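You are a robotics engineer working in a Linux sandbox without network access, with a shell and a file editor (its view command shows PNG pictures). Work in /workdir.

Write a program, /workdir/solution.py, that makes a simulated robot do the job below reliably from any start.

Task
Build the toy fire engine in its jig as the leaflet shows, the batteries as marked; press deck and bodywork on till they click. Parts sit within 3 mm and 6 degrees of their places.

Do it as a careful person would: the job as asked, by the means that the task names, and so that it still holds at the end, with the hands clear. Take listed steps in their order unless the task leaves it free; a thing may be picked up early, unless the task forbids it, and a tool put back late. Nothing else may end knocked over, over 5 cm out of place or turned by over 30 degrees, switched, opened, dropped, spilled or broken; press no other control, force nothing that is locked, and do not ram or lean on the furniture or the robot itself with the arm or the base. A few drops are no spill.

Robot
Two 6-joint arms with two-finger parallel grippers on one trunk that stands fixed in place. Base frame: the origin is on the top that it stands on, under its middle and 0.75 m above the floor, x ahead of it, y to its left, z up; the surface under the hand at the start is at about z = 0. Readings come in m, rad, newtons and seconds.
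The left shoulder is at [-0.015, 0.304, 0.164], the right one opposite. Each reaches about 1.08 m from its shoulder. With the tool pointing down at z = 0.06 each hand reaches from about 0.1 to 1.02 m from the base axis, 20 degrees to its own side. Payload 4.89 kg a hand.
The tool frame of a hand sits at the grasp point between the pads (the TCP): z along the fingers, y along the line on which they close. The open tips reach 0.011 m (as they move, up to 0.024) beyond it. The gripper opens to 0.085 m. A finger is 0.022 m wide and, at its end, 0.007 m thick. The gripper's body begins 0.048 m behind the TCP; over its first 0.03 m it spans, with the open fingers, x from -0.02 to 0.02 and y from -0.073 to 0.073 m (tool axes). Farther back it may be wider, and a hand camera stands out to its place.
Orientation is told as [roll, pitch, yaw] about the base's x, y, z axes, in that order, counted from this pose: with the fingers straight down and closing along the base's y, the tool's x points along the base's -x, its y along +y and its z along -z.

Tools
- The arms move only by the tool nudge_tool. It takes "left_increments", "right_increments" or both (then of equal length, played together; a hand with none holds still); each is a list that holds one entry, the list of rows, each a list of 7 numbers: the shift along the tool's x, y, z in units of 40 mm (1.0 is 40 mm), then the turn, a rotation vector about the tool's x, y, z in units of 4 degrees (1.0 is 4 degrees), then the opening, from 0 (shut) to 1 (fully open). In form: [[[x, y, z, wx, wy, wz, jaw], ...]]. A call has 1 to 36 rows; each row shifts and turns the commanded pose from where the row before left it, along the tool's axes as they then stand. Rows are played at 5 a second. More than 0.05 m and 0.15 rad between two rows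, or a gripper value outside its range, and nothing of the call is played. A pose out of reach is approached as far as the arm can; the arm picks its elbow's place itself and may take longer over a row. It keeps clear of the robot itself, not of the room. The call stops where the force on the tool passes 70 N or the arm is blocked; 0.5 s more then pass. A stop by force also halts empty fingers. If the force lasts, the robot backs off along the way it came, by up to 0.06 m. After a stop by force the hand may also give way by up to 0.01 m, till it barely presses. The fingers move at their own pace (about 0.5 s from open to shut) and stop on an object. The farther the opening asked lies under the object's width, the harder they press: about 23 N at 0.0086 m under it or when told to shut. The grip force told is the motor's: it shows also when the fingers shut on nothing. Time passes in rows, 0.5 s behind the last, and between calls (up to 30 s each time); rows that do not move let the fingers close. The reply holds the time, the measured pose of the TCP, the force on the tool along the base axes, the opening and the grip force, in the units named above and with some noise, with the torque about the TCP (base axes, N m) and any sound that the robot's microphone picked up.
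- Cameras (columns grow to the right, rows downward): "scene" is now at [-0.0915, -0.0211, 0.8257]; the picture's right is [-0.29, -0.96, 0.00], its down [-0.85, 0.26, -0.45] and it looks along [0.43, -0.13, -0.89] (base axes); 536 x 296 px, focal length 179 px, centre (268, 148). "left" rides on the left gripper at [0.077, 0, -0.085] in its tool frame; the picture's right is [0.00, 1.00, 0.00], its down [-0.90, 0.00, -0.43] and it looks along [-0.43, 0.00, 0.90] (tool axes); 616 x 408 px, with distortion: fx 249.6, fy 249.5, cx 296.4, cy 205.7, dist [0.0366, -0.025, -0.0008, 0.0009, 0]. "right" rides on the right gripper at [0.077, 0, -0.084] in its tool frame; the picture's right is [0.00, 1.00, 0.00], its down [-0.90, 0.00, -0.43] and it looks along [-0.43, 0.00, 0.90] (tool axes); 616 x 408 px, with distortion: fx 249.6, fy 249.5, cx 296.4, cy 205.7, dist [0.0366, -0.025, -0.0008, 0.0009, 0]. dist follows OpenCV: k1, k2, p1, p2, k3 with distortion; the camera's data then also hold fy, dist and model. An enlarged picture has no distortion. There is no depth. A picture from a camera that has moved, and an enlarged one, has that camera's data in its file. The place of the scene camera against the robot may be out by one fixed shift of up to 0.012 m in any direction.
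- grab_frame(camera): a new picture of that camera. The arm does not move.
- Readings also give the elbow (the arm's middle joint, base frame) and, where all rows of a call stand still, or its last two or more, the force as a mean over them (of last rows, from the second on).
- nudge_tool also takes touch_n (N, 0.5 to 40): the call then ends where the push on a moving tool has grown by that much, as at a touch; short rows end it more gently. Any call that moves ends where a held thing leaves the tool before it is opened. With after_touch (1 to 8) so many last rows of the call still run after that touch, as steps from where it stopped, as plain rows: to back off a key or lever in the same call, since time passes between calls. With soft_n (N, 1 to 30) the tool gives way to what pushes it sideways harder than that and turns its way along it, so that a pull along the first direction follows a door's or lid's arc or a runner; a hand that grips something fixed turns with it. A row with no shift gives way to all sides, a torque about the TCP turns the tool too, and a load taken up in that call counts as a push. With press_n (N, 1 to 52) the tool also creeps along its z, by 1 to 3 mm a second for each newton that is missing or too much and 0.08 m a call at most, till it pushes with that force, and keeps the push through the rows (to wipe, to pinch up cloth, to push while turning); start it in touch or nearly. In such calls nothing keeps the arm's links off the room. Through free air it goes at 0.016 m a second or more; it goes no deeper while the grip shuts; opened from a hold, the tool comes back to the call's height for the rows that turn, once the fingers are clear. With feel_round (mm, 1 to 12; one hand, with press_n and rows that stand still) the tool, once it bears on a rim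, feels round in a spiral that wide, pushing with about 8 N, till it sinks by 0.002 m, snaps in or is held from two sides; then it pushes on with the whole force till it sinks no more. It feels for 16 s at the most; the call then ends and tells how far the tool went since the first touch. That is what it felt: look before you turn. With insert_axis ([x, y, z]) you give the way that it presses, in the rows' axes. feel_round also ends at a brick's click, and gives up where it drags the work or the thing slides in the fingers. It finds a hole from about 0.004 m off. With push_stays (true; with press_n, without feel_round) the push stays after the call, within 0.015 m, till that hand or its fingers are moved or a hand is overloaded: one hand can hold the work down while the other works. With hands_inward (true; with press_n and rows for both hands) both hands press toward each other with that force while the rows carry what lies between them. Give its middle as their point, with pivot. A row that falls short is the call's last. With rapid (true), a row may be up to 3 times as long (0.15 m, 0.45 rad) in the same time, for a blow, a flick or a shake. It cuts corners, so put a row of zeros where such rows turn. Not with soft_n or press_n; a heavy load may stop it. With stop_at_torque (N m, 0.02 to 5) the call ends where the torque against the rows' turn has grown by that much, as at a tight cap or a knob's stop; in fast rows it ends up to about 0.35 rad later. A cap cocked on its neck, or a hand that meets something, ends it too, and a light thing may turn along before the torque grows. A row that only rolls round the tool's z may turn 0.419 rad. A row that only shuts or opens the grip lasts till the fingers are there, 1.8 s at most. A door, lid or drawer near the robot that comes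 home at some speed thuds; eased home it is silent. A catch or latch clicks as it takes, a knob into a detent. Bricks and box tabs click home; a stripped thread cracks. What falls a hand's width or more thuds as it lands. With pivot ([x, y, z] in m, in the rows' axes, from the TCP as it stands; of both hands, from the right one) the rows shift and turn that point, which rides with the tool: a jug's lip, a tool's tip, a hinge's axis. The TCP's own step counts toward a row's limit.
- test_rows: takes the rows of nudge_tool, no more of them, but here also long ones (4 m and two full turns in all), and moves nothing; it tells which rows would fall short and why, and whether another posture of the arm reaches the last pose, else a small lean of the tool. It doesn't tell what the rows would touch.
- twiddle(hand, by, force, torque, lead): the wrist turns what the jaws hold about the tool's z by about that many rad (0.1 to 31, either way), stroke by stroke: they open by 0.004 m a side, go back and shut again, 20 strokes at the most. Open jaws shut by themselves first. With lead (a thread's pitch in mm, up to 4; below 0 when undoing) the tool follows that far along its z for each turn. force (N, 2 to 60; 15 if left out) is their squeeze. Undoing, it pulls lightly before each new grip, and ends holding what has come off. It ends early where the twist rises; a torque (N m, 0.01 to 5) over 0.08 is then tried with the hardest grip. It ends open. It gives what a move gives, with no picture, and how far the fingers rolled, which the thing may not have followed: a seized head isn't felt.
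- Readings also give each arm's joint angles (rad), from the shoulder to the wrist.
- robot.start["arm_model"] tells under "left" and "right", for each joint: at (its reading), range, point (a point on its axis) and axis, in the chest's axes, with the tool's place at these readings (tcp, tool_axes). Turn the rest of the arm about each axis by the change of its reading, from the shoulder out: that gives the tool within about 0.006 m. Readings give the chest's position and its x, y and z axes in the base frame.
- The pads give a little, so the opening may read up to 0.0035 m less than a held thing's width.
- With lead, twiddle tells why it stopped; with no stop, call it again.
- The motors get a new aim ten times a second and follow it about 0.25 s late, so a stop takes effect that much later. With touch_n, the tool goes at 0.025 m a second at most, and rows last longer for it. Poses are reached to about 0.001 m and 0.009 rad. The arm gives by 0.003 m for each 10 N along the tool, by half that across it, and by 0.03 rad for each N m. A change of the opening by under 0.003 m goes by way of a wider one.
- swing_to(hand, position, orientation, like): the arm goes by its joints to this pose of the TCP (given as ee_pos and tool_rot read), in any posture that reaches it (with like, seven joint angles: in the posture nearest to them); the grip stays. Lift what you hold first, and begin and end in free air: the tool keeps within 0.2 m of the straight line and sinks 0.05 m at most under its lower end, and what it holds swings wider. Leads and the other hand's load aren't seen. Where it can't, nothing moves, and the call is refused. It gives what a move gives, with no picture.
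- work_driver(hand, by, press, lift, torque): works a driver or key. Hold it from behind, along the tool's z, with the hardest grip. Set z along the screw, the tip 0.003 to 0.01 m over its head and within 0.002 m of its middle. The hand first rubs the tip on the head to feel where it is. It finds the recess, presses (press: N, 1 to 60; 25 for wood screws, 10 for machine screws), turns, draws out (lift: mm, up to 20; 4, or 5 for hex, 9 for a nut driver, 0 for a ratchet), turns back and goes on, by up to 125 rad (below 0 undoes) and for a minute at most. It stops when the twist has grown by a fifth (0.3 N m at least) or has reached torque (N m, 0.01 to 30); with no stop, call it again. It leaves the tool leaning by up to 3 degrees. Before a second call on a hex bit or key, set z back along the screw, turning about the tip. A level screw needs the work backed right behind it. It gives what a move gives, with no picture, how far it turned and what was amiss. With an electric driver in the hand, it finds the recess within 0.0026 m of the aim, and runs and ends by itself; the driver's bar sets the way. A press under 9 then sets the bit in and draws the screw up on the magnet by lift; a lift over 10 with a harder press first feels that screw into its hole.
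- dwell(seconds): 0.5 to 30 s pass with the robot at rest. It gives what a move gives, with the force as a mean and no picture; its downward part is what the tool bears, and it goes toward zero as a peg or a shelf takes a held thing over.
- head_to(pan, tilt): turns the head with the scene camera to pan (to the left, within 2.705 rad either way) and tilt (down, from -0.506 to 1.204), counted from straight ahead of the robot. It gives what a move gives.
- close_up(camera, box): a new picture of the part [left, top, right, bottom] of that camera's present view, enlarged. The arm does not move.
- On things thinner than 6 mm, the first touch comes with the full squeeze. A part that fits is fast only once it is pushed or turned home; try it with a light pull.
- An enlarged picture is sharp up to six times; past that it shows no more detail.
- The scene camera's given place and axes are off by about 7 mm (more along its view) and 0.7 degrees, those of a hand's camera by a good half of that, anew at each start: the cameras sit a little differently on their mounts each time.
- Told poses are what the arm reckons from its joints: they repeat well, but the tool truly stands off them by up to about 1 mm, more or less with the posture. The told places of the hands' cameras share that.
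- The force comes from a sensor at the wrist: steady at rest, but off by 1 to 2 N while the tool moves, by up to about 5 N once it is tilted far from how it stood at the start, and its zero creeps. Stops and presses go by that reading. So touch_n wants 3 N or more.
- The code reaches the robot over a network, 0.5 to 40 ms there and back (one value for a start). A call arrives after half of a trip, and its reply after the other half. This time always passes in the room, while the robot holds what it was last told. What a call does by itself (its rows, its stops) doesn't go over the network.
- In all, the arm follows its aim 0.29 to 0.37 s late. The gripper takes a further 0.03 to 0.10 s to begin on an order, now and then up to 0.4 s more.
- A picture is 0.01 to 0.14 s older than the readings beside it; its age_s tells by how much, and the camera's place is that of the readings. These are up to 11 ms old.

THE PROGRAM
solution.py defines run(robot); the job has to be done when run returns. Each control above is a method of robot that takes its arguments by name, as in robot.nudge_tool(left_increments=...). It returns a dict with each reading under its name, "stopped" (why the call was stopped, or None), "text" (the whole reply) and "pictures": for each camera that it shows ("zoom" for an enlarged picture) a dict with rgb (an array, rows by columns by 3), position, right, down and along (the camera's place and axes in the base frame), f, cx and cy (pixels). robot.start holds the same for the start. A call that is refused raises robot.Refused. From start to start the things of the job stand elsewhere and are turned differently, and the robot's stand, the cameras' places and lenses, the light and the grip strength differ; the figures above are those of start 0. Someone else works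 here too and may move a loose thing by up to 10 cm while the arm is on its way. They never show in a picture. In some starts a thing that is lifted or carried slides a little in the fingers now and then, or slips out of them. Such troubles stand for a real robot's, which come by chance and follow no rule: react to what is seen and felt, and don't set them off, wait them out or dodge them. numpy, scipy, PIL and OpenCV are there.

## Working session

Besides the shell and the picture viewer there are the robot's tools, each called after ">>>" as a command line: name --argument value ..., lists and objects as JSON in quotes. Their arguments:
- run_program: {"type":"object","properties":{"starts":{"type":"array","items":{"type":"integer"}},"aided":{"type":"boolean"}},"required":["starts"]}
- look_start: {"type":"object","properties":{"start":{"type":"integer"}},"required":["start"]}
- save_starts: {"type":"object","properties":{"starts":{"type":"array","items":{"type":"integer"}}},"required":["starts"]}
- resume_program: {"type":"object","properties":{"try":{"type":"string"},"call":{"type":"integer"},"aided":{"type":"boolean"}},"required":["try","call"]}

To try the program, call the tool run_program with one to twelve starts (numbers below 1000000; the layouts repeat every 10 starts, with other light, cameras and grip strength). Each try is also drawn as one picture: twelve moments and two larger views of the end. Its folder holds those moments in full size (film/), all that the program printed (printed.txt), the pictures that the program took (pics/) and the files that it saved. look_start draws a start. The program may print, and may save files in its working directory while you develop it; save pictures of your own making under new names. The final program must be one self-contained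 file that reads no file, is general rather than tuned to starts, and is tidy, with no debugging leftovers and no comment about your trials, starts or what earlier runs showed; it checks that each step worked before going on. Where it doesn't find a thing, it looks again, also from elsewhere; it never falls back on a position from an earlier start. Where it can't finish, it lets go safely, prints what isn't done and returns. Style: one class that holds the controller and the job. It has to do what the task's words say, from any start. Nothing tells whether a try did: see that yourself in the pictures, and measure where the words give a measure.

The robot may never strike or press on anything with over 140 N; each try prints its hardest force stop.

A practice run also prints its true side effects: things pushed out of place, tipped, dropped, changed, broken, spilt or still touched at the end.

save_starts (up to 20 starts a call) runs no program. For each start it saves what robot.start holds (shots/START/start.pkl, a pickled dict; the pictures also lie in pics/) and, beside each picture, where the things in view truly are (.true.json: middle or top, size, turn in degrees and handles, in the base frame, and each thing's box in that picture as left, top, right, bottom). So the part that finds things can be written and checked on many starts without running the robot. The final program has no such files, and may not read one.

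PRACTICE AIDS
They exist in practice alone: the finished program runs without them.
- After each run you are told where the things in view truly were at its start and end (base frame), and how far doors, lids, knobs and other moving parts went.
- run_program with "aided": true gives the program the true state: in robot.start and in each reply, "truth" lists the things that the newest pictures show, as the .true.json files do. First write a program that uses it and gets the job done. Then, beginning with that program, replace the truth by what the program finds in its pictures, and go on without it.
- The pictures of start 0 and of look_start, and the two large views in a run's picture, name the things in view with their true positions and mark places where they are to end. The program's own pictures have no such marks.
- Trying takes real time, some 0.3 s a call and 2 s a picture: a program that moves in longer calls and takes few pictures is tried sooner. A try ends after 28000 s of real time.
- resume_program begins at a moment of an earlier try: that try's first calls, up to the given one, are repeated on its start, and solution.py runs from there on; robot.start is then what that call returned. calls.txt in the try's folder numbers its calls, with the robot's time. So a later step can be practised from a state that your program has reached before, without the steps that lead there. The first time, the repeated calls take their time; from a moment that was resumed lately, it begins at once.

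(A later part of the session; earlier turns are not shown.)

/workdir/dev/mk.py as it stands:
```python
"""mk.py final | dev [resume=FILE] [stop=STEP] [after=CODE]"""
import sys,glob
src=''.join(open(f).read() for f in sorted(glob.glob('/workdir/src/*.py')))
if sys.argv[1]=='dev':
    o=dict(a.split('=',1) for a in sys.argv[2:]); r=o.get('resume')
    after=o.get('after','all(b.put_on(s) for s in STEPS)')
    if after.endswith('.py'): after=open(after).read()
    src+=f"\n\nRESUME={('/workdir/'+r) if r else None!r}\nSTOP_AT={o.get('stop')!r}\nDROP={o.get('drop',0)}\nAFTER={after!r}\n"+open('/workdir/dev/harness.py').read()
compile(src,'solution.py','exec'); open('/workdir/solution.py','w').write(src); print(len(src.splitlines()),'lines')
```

>>> resume_program --try "046_start231" --call 357 --aided true

```text
start 231: the program ran to its end; ended at 872 s after 199 calls; force stops 0; side effects: none; picture: runs/050_start231/film.png
truly, at the start (base frame, m): chassis middle [0.243, 0.03, 0.015], turned -92.0 degrees; wheel axle middle [0.407, 0.214, 0.022], turned 132.0 degrees; wheel axle middle [0.065, -0.119, 0.022], turned 117.0 degrees; wheel axle middle [0.164, -0.221, 0.022], turned -177.0 degrees; drive gearbox middle [0.365, -0.238, 0.011], turned -97.0 degrees; penlight battery middle [0.439, -0.085, 0.012], turned 2.0 degrees; penlight battery middle [0.441, -0.131, 0.012], turned 2.0 degrees; bench seat middle [0.164, -0.115, 0.017], turned -45.0 degrees; hose reel middle [0.321, -0.098, 0.01], turned -9.0 degrees; hose reel middle [0.342, -0.382, 0.01], turned 64.0 degrees; deck middle [0.171, -0.688, 0.018], turned -48.0 degrees; cab middle [0.353, -0.702, 0.029], turned 52.0 degrees; tank body middle [0.365, -0.492, 0.029], turned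 92.0 degrees; turntable middle [0.404, -0.345, 0.012], turned 131.0 degrees; ladder middle [0.48, -0.621, 0.006], turned -68.0 degrees; battery rest middle [0.44, -0.108, 0.004], turned -88.0 degrees
truly, at the end (base frame, m): chassis middle [0.276, -0.28, 0.037], turned -90.0 degrees; wheel axle middle [0.276, -0.239, 0.034], turned 90.0 degrees; wheel axle middle [0.277, -0.167, 0.034], turned 90.0 degrees; wheel axle middle [0.275, -0.381, 0.034], turned 90.0 degrees; bench seat middle [0.275, -0.368, 0.076], turned -90.0 degrees; hose reel middle [0.29, -0.169, 0.062], turned -70.0 degrees; hose reel middle [0.261, -0.169, 0.062], turned 34.0 degrees; deck middle [0.276, -0.283, 0.049], turned -90.0 degrees; cab middle [0.275, -0.379, 0.081], turned -90.0 degrees; light bar middle [0.275, -0.392, 0.112], turned -90.0 degrees; tank body middle [0.276, -0.273, 0.081], turned -90.0 degrees; turntable middle [0.276, -0.223, 0.108], turned -87.0 degrees; ladder middle [0.277, -0.291, 0.116], turned -89.0 degrees; carton of ladders middle [0.65, -0.72, 0.055], turned -92.0 degrees; leaflet middle [0.612, -0.277, 0.133], turned -90.0 degrees
pick failed turntable 360
slid turntable 371 [-0.0, 0.0, 0.0] [-0.0, 0.0, 0.1]
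slid turntable 379 [0.0, -0.0, 0.0] [0.0, 0.0, 0.1]
slid turntable 395 [-0.0, -0.0, 0.0] [0.0, -0.0, -0.1]
slid turntable 403 [0.0, -0.0, -0.0] [0.0, -0.0, -0.2]
slid turntable 411 [0.0, -0.0, 0.0] [0.0, 0.0, 0.2]
slid turntable 419 [0.0, 0.0, 0.0] [0.0, 0.0, -0.0]
set_in turntable False 370 64
put back turntable 434
found turntable 447 (404.7,-345.0,0.1 y131.8) up [0.0, -0.0, 1.0] err [0.0, -0.0, -0.0] yaw 132.0 tilt 0
slid turntable 467 [0.0, -0.0, -0.0] [0.0, 0.0, 0.2]
473 heard: snap, pop | stopped in row 12 (right hand): the force on the tool changed by as muc
set_in turntable True 466 7
pressed turntable True 1 -> 1 489
pressed cab True 1 -> 1 497
pressed tank True 1 -> 0 503
pressed ladder True 1 -> 0 553
[('cab', [0.275, -0.379, 0.081], -90.0), ('tank body', [0.276, -0.273, 0.081], -90.0), ('turntable', [0.276, -0.223, 0.108], -87.0), ('ladder', [0.277, -0.291, 0.116], -89.0)]
calls 555 t 871.5 wall 549
```

```bash
cd /workdir; d=$(ls -d runs/05*_start231 | tail -1); grep -vE "rec |close_up" $d/log.txt | cut -c1-170 | awk '/== turntable/{p=1} /== lightbar/{p=0} /== ladder/{p=1} p'
```

```text
== turntable (call 357, t 529, wall 0)
  PICK turntable right cost 0.4 lean 0 room 6.0 at (404.0,-344.7,0.0 y163.9) goal (275.5,-222.5,96.0 y-90.2) tilt 0 w 38
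359 t534.2 nudge r 18  (404.3,-344.9,92.8 y-16.2) F [-0.7, -0.2, 0.5] w53.9 g0 
   TRUE loose turntable [0.7, 0.2, -0.3] yaw 0.1 tilt 0
pick failed turntable 360
  PICK turntable right cost 0.5 lean 0 room 6.0 at (404.6,-345.4,0.2 y130.9) goal (275.5,-222.5,96.0 y-90.2) tilt 0 w 38
362 t538.8 nudge r 11  (404.4,-344.9,92.4 y-49.0) F [-0.2, -0.1, 0.4] w53.9 g0 
   TRUE loose turntable [0.7, 0.2, -0.3] yaw -0.2 tilt 0
365 t540.0 nudge r 2  (405.0,-345.7,55.3 y-49.0) F [0.0, -0.1, 0.6] w53.9 g0 
366 t542.1 nudge r 3 {'touch_n': 4} (404.9,-345.7,24.8 y-49.0) F [-0.3, 0.4, 0.1] w53.9 g0 
367 t543.2 nudge r 1  (404.8,-345.7,24.7 y-49.0) F [-0.1, 0.2, 0.4] w40.7 g0 
368 t544.3 nudge r 1  (404.9,-345.7,24.7 y-49.0) F [-0.2, 0.4, 0.4] w38.1 g36 
370 t551.0 nudge r 29  (275.4,-222.3,141.1 y89.3) F [-0.2, -0.2, 0.2] w38.1 g36 
   fit 371 turntable d [-0.1, -0.1, 0.0] [0.0, 0.3, 0.0] q 0.54
   fit 371 turntable d [0.1, -0.1, -0.3] [0.0, 0.0, 0.0] q 0.54
   fit 371 turntable d [-0.2, 0.1, -0.4] [-0.0, 0.0, 0.1] q 0.55
   fit 371 engine d [-0.3, -0.0, 0.1] [0.0, 0.0, -0.0] q 0.68
slid turntable 371 [-0.0, 0.0, 0.0] [-0.0, 0.0, 0.1]
   TRUE held turntable [-0.3, 0.4, 0.3] yaw 0.5 tilt 0
372 t553.7 nudge r 2 {'touch_n': 6} (275.0,-221.9,130.2 y93.3) F [-0.2, 0.3, 0.2] w38.1 g35 
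373 t554.8 nudge r 2 {'touch_n': 5} (276.0,-221.6,126.6 y93.3) F [-0.2, 0.2, 0.3] w38.1 g36 
374 t556.5 nudge r 20 {'touch_n': 3} (275.3,-221.7,125.6 y93.3) F [-0.4, 0.0, 1.4] w38.1 g36 stopped in row 6 (right hand): TOUCH
375 t558.5 nudge r 20 {'touch_n': 5} (275.2,-222.1,125.0 y93.1) F [-0.4, 0.1, 0.2] w38.1 g35 stopped in row 7 (right hand): TOUCH
376 t560.6 nudge r 21 {'touch_n': 7} (275.2,-222.1,124.5 y93.5) F [-0.3, 0.9, 0.1] w38.1 g35 stopped in row 8 (right hand): TOUCH
377 t561.6 nudge r 1 {'touch_n': 12} (275.5,-221.2,131.5 y93.9) F [-0.9, -0.1, -0.5] w38.1 g35 
378 t562.9 nudge r 3  (275.7,-221.8,141.6 y89.8) F [-0.2, 0.0, -0.2] w38.1 g36 
   fit 379 turntable d [-0.0, -0.1, 0.0] [0.0, 0.3, 0.0] q 0.50
   fit 379 turntable d [0.2, -0.2, -0.3] [0.0, 0.0, 0.2] q 0.50
   fit 379 turntable d [-0.3, 0.2, -0.5] [-0.1, 0.0, 0.1] q 0.51
   fit 379 engine d [-0.5, 1.1, 0.0] [-0.0, 0.0, 0.4] q 0.46
slid turntable 379 [0.0, -0.0, 0.0] [0.0, 0.0, 0.1]
   TRUE held turntable [0.2, -0.3, -0.2] yaw -0.1 tilt 0
380 t565.5 nudge r 2 {'touch_n': 6} (276.3,-220.8,131.9 y93.6) F [-1.6, -0.4, 0.9] w38.1 g35 stopped in row 2 (right hand): TOUCH
381 t566.6 nudge r 3 {'touch_n': 5} (275.9,-220.7,130.9 y93.6) F [-2.0, 0.0, 0.2] w38.1 g36 stopped in row 3 (right hand): TOUCH
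382 t568.3 nudge r 28 {'touch_n': 3} (275.7,-220.7,130.8 y93.5) F [-1.4, -0.1, 0.8] w38.1 g36 stopped in row 6 (right hand): TOUCH
383 t570.4 nudge r 30 {'touch_n': 5} (275.9,-220.7,130.5 y93.5) F [-1.7, 0.1, 1.0] w38.1 g36 stopped in row 8 (right hand): TOUCH
384 t572.3 nudge r 32 {'touch_n': 7} (275.9,-220.7,130.4 y93.4) F [-2.0, 0.0, 1.5] w38.1 g35 stopped in row 7 (right hand): TOUCH
385 t573.2 nudge r 1 {'touch_n': 12} (276.8,-221.2,132.2 y93.9) F [-0.4, 0.3, -0.4] w38.1 g36 
386 t574.5 nudge r 3  (275.9,-222.6,141.2 y89.8) F [-0.4, 0.2, -0.3] w38.1 g35 
   fit 387 turntable d [-0.0, 0.0, 0.0] [-0.0, 0.2, 0.0] q 0.48
   fit 387 turntable d [0.1, 0.0, -0.1] [0.0, 0.0, 0.1] q 0.48
   fit 387 turntable d [-0.1, -0.0, -0.2] [-0.0, 0.0, 0.1] q 0.48
   fit 387 engine d [-0.7, 1.0, 0.0] [-0.0, 0.0, 0.6] q 0.45
   TRUE held turntable [-0.0, -0.1, 0.2] yaw -0.2 tilt 0
388 t577.0 nudge r 2 {'touch_n': 6} (276.5,-221.7,131.5 y94.0) F [-2.2, 1.0, 3.3] w38.1 g36 
389 t578.2 nudge r 3 {'touch_n': 5} (276.3,-220.9,130.8 y94.0) F [-2.1, 1.0, 1.8] w38.1 g36 stopped in row 3 (right hand): TOUCH
390 t579.7 nudge r 28 {'touch_n': 3} (276.3,-221.8,131.0 y94.0) F [-1.0, 0.6, 1.4] w38.1 g36 stopped in row 5 (right hand): TOUCH
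391 t581.7 nudge r 31 {'touch_n': 5} (276.3,-221.5,130.7 y93.9) F [-0.5, 0.5, 1.0] w38.1 g36 stopped in row 7 (right hand): TOUCH
392 t584.1 nudge r 32 {'touch_n': 7} (276.2,-221.6,130.5 y93.9) F [-0.8, 0.4, 1.2] w38.1 g35 stopped in row 9 (right hand): TOUCH
393 t585.0 nudge r 1 {'touch_n': 12} (276.5,-222.9,132.0 y94.4) F [-0.3, 0.0, -0.5] w38.1 g36 
394 t586.3 nudge r 3  (275.9,-222.8,140.9 y89.7) F [-0.3, 0.3, -0.7] w38.1 g35 
   fit 395 turntable d [0.0, 0.1, -0.0] [0.0, 0.2, 0.0] q 0.48
   fit 395 turntable d [0.1, 0.1, -0.2] [0.0, -0.0, -0.1] q 0.48
   fit 395 turntable d [-0.2, -0.1, -0.3] [-0.0, -0.0, -0.1] q 0.48
   fit 395 engine d [-0.5, 0.8, -0.0] [-0.0, -0.0, 0.1] q 0.37
slid turntable 395 [-0.0, -0.0, 0.0] [0.0, -0.0, -0.1]
   TRUE held turntable [0.2, -0.1, -0.5] yaw -0.0 tilt 0
396 t589.0 nudge r 2 {'touch_n': 6} (276.8,-220.3,132.0 y93.5) F [-1.1, -0.5, 1.0] w38.1 g36 stopped in row 2 (right hand): TOUCH
397 t590.1 nudge r 3 {'touch_n': 5} (276.8,-220.4,131.8 y93.4) F [-0.9, -0.7, 1.1] w38.1 g36 stopped in row 3 (right hand): TOUCH
398 t591.6 nudge r 30 {'touch_n': 3} (276.7,-220.7,131.2 y93.4) F [-1.1, -0.9, 0.8] w38.1 g36 stopped in row 5 (right hand): TOUCH
399 t593.7 nudge r 31 {'touch_n': 5} (276.6,-220.9,130.9 y93.4) F [-1.8, -1.3, 1.0] w38.1 g35 stopped in row 8 (right hand): TOUCH
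400 t595.6 nudge r 33 {'touch_n': 7} (276.7,-220.9,130.7 y93.4) F [-1.6, -1.1, 1.3] w38.1 g35 stopped in row 7 (right hand): TOUCH
401 t596.5 nudge r 1 {'touch_n': 12} (277.1,-219.0,132.6 y93.9) F [0.0, -0.2, 0.2] w38.1 g35 
402 t597.8 nudge r 3  (276.1,-221.7,140.8 y89.7) F [-0.3, 0.3, -0.7] w38.1 g36 
   fit 403 turntable d [-0.3, 0.2, -0.0] [-0.0, 0.3, 0.0] q 0.45
   fit 403 turntable d [0.2, 0.2, -0.6] [-0.0, -0.0, -0.2] q 0.47
   fit 403 turntable d [-0.3, -0.2, -0.8] [0.0, -0.0, -0.2] q 0.47
   fit 403 engine d [-1.1, 0.6, -0.1] [-0.0, -0.0, -0.0] q 0.36
slid turntable 403 [0.0, -0.0, -0.0] [0.0, -0.0, -0.2]
   TRUE held turntable [0.1, 0.1, -0.4] yaw -0.0 tilt 0
404 t600.2 nudge r 2 {'touch_n': 6} (278.3,-219.7,132.6 y93.5) F [-0.7, -0.1, 1.0] w38.1 g36 stopped in row 2 (right hand): TOUCH
405 t601.4 nudge r 4 {'touch_n': 5} (278.4,-219.7,132.5 y93.4) F [-0.5, -0.1, 1.2] w38.1 g36 stopped in row 3 (right hand): TOUCH
406 t602.9 nudge r 32 {'touch_n': 3} (278.5,-219.7,132.6 y93.4) F [-0.3, 0.5, 0.6] w38.1 g36 stopped in row 5 (right hand): TOUCH
407 t604.4 nudge r 34 {'touch_n': 5} (278.5,-219.7,132.5 y93.4) F [-0.5, -0.5, 1.1] w38.1 g36 stopped in row 5 (right hand): TOUCH
408 t606.4 nudge r 36 {'touch_n': 7} (278.7,-219.7,132.5 y93.5) F [-0.6, -0.2, 1.1] w38.1 g35 stopped in row 7 (right hand): TOUCH
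409 t607.3 nudge r 1 {'touch_n': 12} (278.2,-220.7,132.7 y93.4) F [0.0, -0.2, 0.1] w38.1 g36 
410 t608.6 nudge r 3  (275.0,-222.7,141.2 y89.3) F [-0.1, -0.1, -0.4] w38.1 g36 
   fit 411 turntable d [-0.1, -0.3, -0.0] [0.0, 0.2, 0.0] q 0.44
   fit 411 turntable d [0.1, -0.3, -0.2] [0.0, -0.0, 0.3] q 0.44
   fit 411 turntable d [-0.2, 0.4, -0.4] [-0.0, 0.0, 0.2] q 0.45
   fit 411 engine d [-0.5, 0.9, -0.1] [-0.0, -0.0, 0.1] q 0.39
slid turntable 411 [0.0, -0.0, 0.0] [0.0, 0.0, 0.2]
   TRUE held turntable [0.1, -0.0, 0.2] yaw 0.6 tilt 0
412 t611.0 nudge r 2 {'touch_n': 6} (276.2,-220.6,131.1 y93.6) F [0.6, -0.3, 2.0] w38.1 g35 
413 t612.2 nudge r 3 {'touch_n': 5} (276.4,-220.6,130.4 y93.4) F [0.0, -0.7, 1.5] w38.1 g36 stopped in row 3 (right hand): TOUCH
414 t613.8 nudge r 28 {'touch_n': 3} (276.2,-220.6,130.6 y93.4) F [-0.4, -0.5, 0.5] w38.1 g36 stopped in row 5 (right hand): TOUCH
415 t615.4 nudge r 30 {'touch_n': 5} (276.3,-220.6,130.6 y93.4) F [-0.7, -0.3, 1.0] w38.1 g35 stopped in row 5 (right hand): TOUCH
416 t617.3 nudge r 32 {'touch_n': 7} (276.2,-220.5,130.4 y93.3) F [-0.6, 0.0, 1.1] w38.1 g36 stopped in row 7 (right hand): TOUCH
417 t618.2 nudge r 1 {'touch_n': 12} (275.3,-220.3,132.0 y94.1) F [0.2, 0.1, 0.2] w38.1 g36 
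418 t619.5 nudge r 3  (274.8,-222.2,141.0 y90.0) F [-0.4, -0.1, -0.5] w38.1 g36 
   fit 419 turntable d [-0.1, -0.0, -0.0] [0.0, 0.3, 0.0] q 0.46
   fit 419 turntable d [0.2, -0.1, -0.3] [0.0, 0.0, 0.0] q 0.47
   fit 419 turntable d [-0.3, 0.1, -0.5] [-0.0, 0.0, -0.0] q 0.47
   fit 419 engine d [-0.8, -0.1, -0.0] [-0.0, -0.0, 0.0] q 0.36
slid turntable 419 [0.0, 0.0, 0.0] [0.0, 0.0, -0.0]
   TRUE held turntable [-0.4, -0.2, -0.6] yaw -0.4 tilt 0
420 t621.9 nudge r 2 {'touch_n': 6} (276.3,-221.8,131.6 y93.7) F [-0.6, 1.7, 3.3] w38.1 g36 
421 t623.0 nudge r 3 {'touch_n': 5} (276.8,-221.3,130.9 y93.7) F [-2.1, 0.9, 1.2] w38.1 g36 stopped in row 3 (right hand): TOUCH
422 t624.6 nudge r 29 {'touch_n': 3} (276.5,-221.5,130.8 y93.7) F [-1.0, 0.6, 0.6] w38.1 g36 stopped in row 5 (right hand): TOUCH
423 t626.6 nudge r 30 {'touch_n': 5} (276.6,-221.5,130.5 y93.6) F [-0.7, 1.1, 0.6] w38.1 g35 stopped in row 7 (right hand): TOUCH
424 t628.6 nudge r 32 {'touch_n': 7} (276.4,-221.6,130.4 y93.6) F [-0.8, 0.0, 1.1] w38.1 g36 stopped in row 8 (right hand): TOUCH
425 t629.7 nudge r 1 {'touch_n': 12} (276.8,-223.2,132.2 y93.6) F [-0.5, 0.3, -0.5] w38.1 g36 
426 t631.0 nudge r 3  (275.6,-222.7,141.0 y89.6) F [-0.4, 0.0, -0.9] w38.1 g36 
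   fit 427 turntable d [-0.1, -0.2, -0.0] [0.0, 0.5, 0.0] q 0.52
   fit 427 turntable d [0.3, -0.3, -0.4] [0.0, 0.0, 0.0] q 0.53
   fit 427 turntable d [-0.4, 0.3, -0.6] [-0.0, 0.0, -0.0] q 0.54
   fit 427 engine d [0.6, -0.7, 0.1] [0.0, -0.0, 0.2] q 0.58
   TRUE held turntable [0.1, -0.3, -0.6] yaw 0.1 tilt 0
428 t633.4 nudge r 2 {'touch_n': 6} (276.0,-218.9,130.1 y93.5) F [-0.5, -0.4, 0.4] w38.1 g35 
429 t634.7 nudge r 2 {'touch_n': 5} (275.8,-219.1,128.1 y93.5) F [0.1, -0.4, 1.3] w38.1 g36 stopped in row 2 (right hand): TOUCH
430 t636.2 nudge r 23 {'touch_n': 3} (275.8,-219.0,128.1 y93.5) F [-0.3, -0.4, 1.0] w38.1 g36 stopped in row 5 (right hand): TOUCH
431 t637.7 nudge r 25 {'touch_n': 5} (275.9,-219.0,128.1 y93.5) F [-0.2, -0.2, 1.1] w38.1 g36 stopped in row 5 (right hand): TOUCH
432 t639.7 nudge r 27 {'touch_n': 7} (276.0,-218.9,128.1 y93.6) F [-0.2, -0.2, 0.9] w38.1 g36 stopped in row 7 (right hand): TOUCH
433 t640.6 nudge r 1 {'touch_n': 12} (276.2,-218.5,132.1 y94.1) F [-0.5, -0.2, -0.4] w38.1 g36 
434 t641.9 nudge r 3  (275.8,-221.5,140.9 y89.8) F [-0.5, 0.2, -0.9] w38.1 g36 
  SET turntable False [0.3, 0.6, 20.5] calls 64
set_in turntable False 370 64
put back turntable 434
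435 t648.1 nudge r 27  (404.9,-345.4,38.3 y-48.6) F [-0.2, 0.1, 0.0] w38.1 g36 
436 t650.5 nudge r 10 {'touch_n': 4} (405.1,-345.5,24.7 y-48.6) F [0.3, -0.3, 0.4] w38.1 g35 stopped in row 9 (right hand): TOUCH
437 t651.6 nudge r 1  (405.1,-345.4,24.7 y-49.1) F [0.1, -0.1, 0.4] w43.1 g0 
438 t653.1 nudge r 4  (405.0,-345.5,92.8 y-49.1) F [-0.7, -0.3, -0.6] w43.1 g0 
440 t656.6 nudge r 14  (437.5,-445.2,270.4 y-0.1) F [0.3, 0.8, -0.5] w85.1 g0 
441 grab_frame right
443 t658.8 nudge r 6  (347.5,-345.7,269.4 y-0.1) F [1.0, 0.2, -0.3] w85.1 g0 
444 grab_frame right
446 t661.0 nudge r 6  (438.0,-245.5,270.4 y0.0) F [1.0, 0.5, -0.1] w85.1 g0 
447 grab_frame right
  identify turntable ['(404.1,-345.0,0.0 y132.7)']
449 t667.0 nudge r 9  (411.4,-319.5,104.2 y-2.6) F [0.6, 0.1, -0.4] w85.1 g0 
452 t669.9 nudge r 11  (410.5,-371.8,104.3 y2.3) F [0.2, 0.6, 0.7] w85.1 g0 
455 t674.3 nudge r 18  (432.5,-339.2,103.7 y88.1) F [0.5, 0.4, 0.3] w85.1 g0 
found turntable 447 (404.7,-345.0,0.1 y131.8) up [0.0, -0.0, 1.0] err [0.0, -0.0, -0.0] yaw 132.0 tilt 0
  PICK turntable right cost 0.9 lean 0 room 6.0 at (404.7,-345.0,0.1 y131.8) goal (275.5,-222.5,96.0 y-90.2) tilt 0 w 38
458 t711.6 nudge r 33  (405.1,-345.0,92.7 y-93.1) F [-0.2, 0.1, 0.1] w54.3 g0 
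   TRUE loose turntable [0.0, -0.1, -0.2] yaw 0.1 tilt 0
461 t712.9 nudge r 2  (404.4,-345.5,54.9 y-93.1) F [-0.2, 0.4, 0.5] w54.3 g0 
462 t715.0 nudge r 3 {'touch_n': 4} (404.9,-345.4,24.6 y-93.1) F [-0.5, 0.0, 0.7] w54.3 g0 
463 t716.0 nudge r 1  (404.8,-345.4,24.5 y-93.1) F [0.0, 0.2, 0.7] w41.1 g0 
464 t717.1 nudge r 1  (404.8,-345.4,24.6 y-93.1) F [0.0, -0.1, 1.2] w38.1 g34 
466 t723.9 nudge r 29  (275.8,-222.5,140.9 y44.8) F [-0.2, -0.1, 0.2] w38.1 g33 
   fit 467 turntable d [-0.2, 0.0, -0.0] [0.0, 0.2, 0.0] q 0.58
   fit 467 turntable d [0.0, 0.0, -0.3] [0.0, 0.0, 0.2] q 0.59
   fit 467 turntable d [-0.1, -0.0, -0.3] [-0.1, 0.0, 0.2] q 0.59
   fit 467 engine d [2.3, -1.3, -0.2] [0.0, 0.0, -0.4] q 0.44
slid turntable 467 [0.0, -0.0, -0.0] [0.0, 0.0, 0.2]
   TRUE held turntable [0.1, -0.5, -0.5] yaw -0.8 tilt 0
468 t726.3 nudge r 2 {'touch_n': 6} (276.0,-223.2,130.0 y48.0) F [-0.4, 0.2, 0.3] w38.1 g33 
469 t727.4 nudge r 2 {'touch_n': 5} (275.7,-223.1,126.2 y48.0) F [-0.5, -0.3, 0.5] w38.1 g33 
470 t729.0 nudge r 20 {'touch_n': 3} (276.1,-223.4,125.1 y47.9) F [0.1, -0.9, 0.4] w38.1 g33 stopped in row 6 (right hand): TOUCH
471 t730.7 nudge r 19 {'touch_n': 5} (276.1,-223.5,124.8 y48.2) F [-0.3, -0.2, 0.5] w38.1 g34 stopped in row 6 (right hand): TOUCH
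472 t733.8 nudge r 21 {'touch_n': 7} (276.1,-223.4,121.8 y48.2) F [-1.0, -0.1, 0.7] w38.1 g34 stopped in row 13 (right hand): TOUCH
473 t736.6 nudge r 19 {'touch_n': 11} (276.1,-223.2,121.0 y48.3) F [-0.9, -0.5, 1.3] w38.1 g34 heard: snap, pop | stopped in row 12 (right hand): TOUCH
  SET turntable True [0.4, -0.9, 0.6] calls 7
set_in turntable True 466 7
474 t737.7 nudge r 1  (276.1,-223.2,121.0 y48.3) F [-0.3, 0.1, 0.4] w42.9 g0 
475 t739.0 nudge r 3  (276.0,-223.3,163.0 y48.3) F [-0.4, 0.6, -0.1] w42.9 g0 
477 t740.3 nudge r 3  (270.4,-224.5,203.5 y48.4) F [0.0, -0.2, -0.7] w85.1 g0 
480 t742.5 nudge r 7  (272.8,-173.4,190.2 y48.6) F [0.2, 0.0, -0.3] w85.1 g0 
   fit 478 engine d [1.5, -0.5, -0.0] [0.0, 0.0, -0.4] q 0.46
   fit 481 engine d [1.4, -0.2, -0.0] [0.0, -0.0, -0.3] q 0.44
   fit 478 481 turntable d [0.2, -0.1, 0.2] [0.6, -0.1, 2.8] q 0.63
   TRUE seated turntable [1.4, 0.5, -0.1] yaw 1.8 tilt 0
483 t747.4 nudge r 13  (275.3,-223.6,183.0 y91.0) F [-0.6, 0.5, 0.1] w30.8 g0 
484 t749.5 nudge r 2 {'touch_n': 5} (275.6,-223.9,148.8 y91.0) F [-0.5, 0.0, 0.3] w30.8 g0 
485 t751.2 nudge r 5 {'touch_n': 5} (275.3,-223.9,139.6 y91.0) F [-0.3, 0.1, 0.6] w30.8 g0 
486 t755.1 nudge r 20 {'touch_n': 3} (275.5,-223.9,133.7 y91.0) F [-0.3, 0.3, 1.3] w31.2 g0 stopped in row 17 (right hand): TOUCH
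487 t756.7 nudge r 10 {'touch_n': 5} (275.7,-223.9,133.8 y91.0) F [-0.4, -0.2, 1.6] w30.8 g0 stopped in row 6 (right hand): TOUCH
488 t758.7 nudge r 12 {'touch_n': 7} (275.9,-223.9,133.7 y91.3) F [-0.7, -0.1, 1.7] w30.8 g0 stopped in row 7 (right hand): TOUCH
489 t760.0 nudge r 3  (275.6,-223.9,183.3 y91.3) F [-0.9, 0.0, -1.0] w30.8 g0 
pressed turntable True 1 -> 1 489
491 t761.9 nudge r 6  (274.7,-368.2,176.7 y90.0) F [-0.3, 0.6, -0.3] w38.1 g0 
492 t764.0 nudge r 2 {'touch_n': 5} (275.6,-368.5,141.8 y90.0) F [0.0, 0.5, 0.4] w38.1 g0 
493 t765.7 nudge r 5 {'touch_n': 5} (275.9,-368.6,132.4 y90.0) F [-0.3, 0.2, 0.1] w38.1 g0 
494 t769.5 nudge r 20 {'touch_n': 3} (276.1,-368.8,127.2 y90.0) F [0.0, 0.4, 0.6] w38.1 g0 stopped in row 16 (right hand): TOUCH
495 t771.0 nudge r 10 {'touch_n': 5} (275.9,-368.7,127.2 y90.0) F [-0.1, 0.3, 0.7] w38.1 g0 stopped in row 5 (right hand): TOUCH
496 t773.0 nudge r 12 {'touch_n': 7} (276.0,-368.7,127.1 y90.0) F [-0.3, -0.1, 1.5] w38.1 g0 stopped in row 7 (right hand): TOUCH
497 t774.3 nudge r 3  (275.2,-368.1,176.6 y90.0) F [-0.3, 0.5, -0.6] w38.1 g0 
pressed cab True 1 -> 1 497
499 t776.0 nudge r 5  (275.3,-272.5,169.0 y89.5) F [-0.3, -0.3, 0.0] w38.1 g0 
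500 t778.1 nudge r 2 {'touch_n': 5} (275.9,-272.9,133.9 y89.5) F [-0.4, 0.1, 0.2] w38.1 g0 
501 t779.8 nudge r 5 {'touch_n': 5} (276.1,-272.8,124.6 y89.5) F [-0.5, 0.1, 0.2] w38.1 g0 
502 t783.6 nudge r 20 {'touch_n': 3} (275.7,-273.0,119.1 y89.5) F [-1.1, 0.3, 1.4] w38.1 g0 heard: snap | stopped in row 17 (right hand): TOUCH
503 t784.9 nudge r 3  (276.0,-272.9,169.0 y89.9) F [-0.4, 0.2, -0.4] w38.1 g0 
pressed tank True 1 -> 0 503
== ladder (call 525, t 815, wall 487)
  PICK ladder right cost 0.4 lean 0 room 6.0 at (480.4,-622.0,0.0 y-67.9) goal (276.9,-290.6,110.0 y-88.8) tilt 0 w 26
527 t824.2 nudge r 34  (466.2,-584.7,93.8 y-67.8) F [-0.2, 0.1, 0.5] w42.0 g0 
   TRUE loose ladder [0.2, -0.2, -0.3] yaw -0.2 tilt 0
530 t832.9 nudge r 2  (465.4,-583.6,44.8 y-67.8) F [-0.3, 0.2, 0.7] w42.0 g0 
531 t834.5 nudge r 2 {'touch_n': 4} (465.1,-583.4,25.7 y-67.8) F [-0.5, 0.2, 0.2] w42.0 g0 
532 t835.6 nudge r 1  (465.1,-583.4,25.7 y-67.8) F [-0.1, 0.3, 0.3] w28.8 g0 
533 t836.7 nudge r 1  (465.1,-583.4,25.7 y-67.8) F [-0.5, 0.0, 0.3] w26.0 g34 
535 t841.6 nudge r 20  (275.4,-250.5,180.8 y-88.6) F [-0.2, -0.4, 0.1] w26.0 g35 
   fit 536 ladder d [-0.2, -0.2, -0.0] [0.0, -0.1, -0.0] q 0.63
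   fit 536 ladder d [0.1, -0.2, 0.4] [0.0, -4.0, -0.2] q 0.37
   fit 536 ladder d [-0.1, -0.2, -0.0] [0.0, -0.1, -0.1] q 0.64
   fit 536 ladder d [-0.4, -0.2, -1.4] [0.0, 2.7, -0.2] q 0.37
   fit 536 engine d [-0.5, -0.4, 0.0] [-0.0, -0.0, -0.2] q 0.53
   TRUE held ladder [0.3, -0.4, -0.4] yaw -0.4 tilt 0
537 t845.2 nudge r 3 {'touch_n': 6} (276.0,-250.6,145.9 y-89.1) F [0.2, -0.4, 0.3] w26.0 g35 
538 t847.9 nudge r 10 {'touch_n': 3} (276.1,-250.7,137.7 y-89.1) F [0.5, 0.0, 0.4] w26.0 g35 
539 t849.0 nudge r 2 {'touch_n': 6} (276.1,-250.7,137.7 y-89.1) F [0.3, 0.2, 0.3] w26.0 g35 
  SET ladder True [0.0, -0.3, 2.3] calls 4
540 t850.1 nudge r 1  (276.0,-250.6,137.6 y-89.1) F [0.0, -0.3, 0.0] w30.8 g0 
541 t851.4 nudge r 3  (276.2,-250.7,179.3 y-89.1) F [0.1, 0.6, -0.3] w30.8 g0 
543 t853.0 nudge r 4  (277.0,-285.2,212.0 y-89.1) F [0.1, 0.1, 0.2] w85.1 g0 
546 t855.1 nudge r 7  (312.6,-323.4,198.6 y-89.0) F [-0.1, 0.8, -0.5] w85.1 g0 
   fit 544 engine d [-0.0, -0.3, 0.1] [-0.0, -0.0, -0.1] q 0.61
   fit 547 engine d [-0.6, -0.1, 0.2] [-0.0, -0.0, -0.1] q 0.44
   fit 544 547 ladder d [-0.2, -0.2, 1.5] [-0.5, -0.1, -0.2] q 0.71
   fit 544 547 ladder d [-0.2, -0.1, 1.3] [-0.6, -0.1, -0.2] q 0.55
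   fit 544 547 ladder d [-0.2, -0.1, 1.4] [-0.5, -0.1, -0.2] q 0.60
   fit 544 547 ladder d [-0.2, -0.2, 1.5] [-0.6, -0.1, -0.2] q 0.60
   fit 544 547 ladder d [-0.2, -0.3, 1.5] [-0.5, -0.1, -0.3] q 0.58
   TRUE seated ladder [0.5, 0.2, 1.9] yaw -0.0 tilt 0
549 t860.0 nudge r 7  (275.7,-225.2,195.9 y-88.5) F [-0.1, -0.5, -0.3] w0.0 g30 
550 t862.1 nudge r 2 {'touch_n': 5} (275.9,-225.0,161.2 y-88.5) F [0.0, 0.3, 0.4] w0.0 g31 
551 t863.8 nudge r 5 {'touch_n': 5} (275.9,-225.2,151.9 y-88.5) F [-0.4, 0.3, 0.5] w0.0 g31 
552 t867.1 nudge r 20 {'touch_n': 3} (275.8,-225.2,146.9 y-88.5) F [-0.1, -0.1, -0.1] w0.0 g30 heard: snap | stopped in row 14 (right hand): TOUCH
553 t868.4 nudge r 3  (275.9,-225.2,196.6 y-89.0) F [-0.4, -0.1, -0.5] w0.0 g30 
pressed ladder True 1 -> 0 553
555 t871.5 nudge r 12  (452.2,-564.9,360.4 y-20.2) F [-0.5, 0.0, -0.4] w85.1 g0 
[('cab', [0.275, -0.379, 0.081], -90.0), ('tank body', [0.276, -0.273, 0.081], -90.0), ('turntable', [0.276, -0.223, 0.108], -87.0), ('ladder', [0.277, -0.291, 0.116], -8
calls 555 t 871.5 wall 549
```

```bash
cd /workdir; python dev/mk.py final; cp solution.py final_v5.py; cp -r src src_bak13; diff final_v4.py solution.py; awk 'length>120' solution.py | wc -l; python -m pyflakes solution.py 2>&1 | head
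```

```text
1980 lines
1764a1765,1767
>         if disc:        # the long ladder magnifies every degree that it is turned
>             turned, clear = fit([view], body, slid, (.5 * MM, .5 * MM, 2 * MM, .005, 0, .1), others)
>             held = held @ flat(yaw=yaw_of(inv(held) @ turned) * (clear > max(quality, .35)))
1840c1843,1844
<         return inv(self.jig) @ seat @ flat(*.7 * error[:2, 3], 0, .7 * yaw_of(error))
---
>         share = .5 if part.kind == 'turntable' else .7      # the play of the ladder's holes takes up the rest
>         return inv(self.jig) @ seat @ flat(*.7 * error[:2, 3], 0, share * yaw_of(error))
0
python3.13: No module named pyflakes
```

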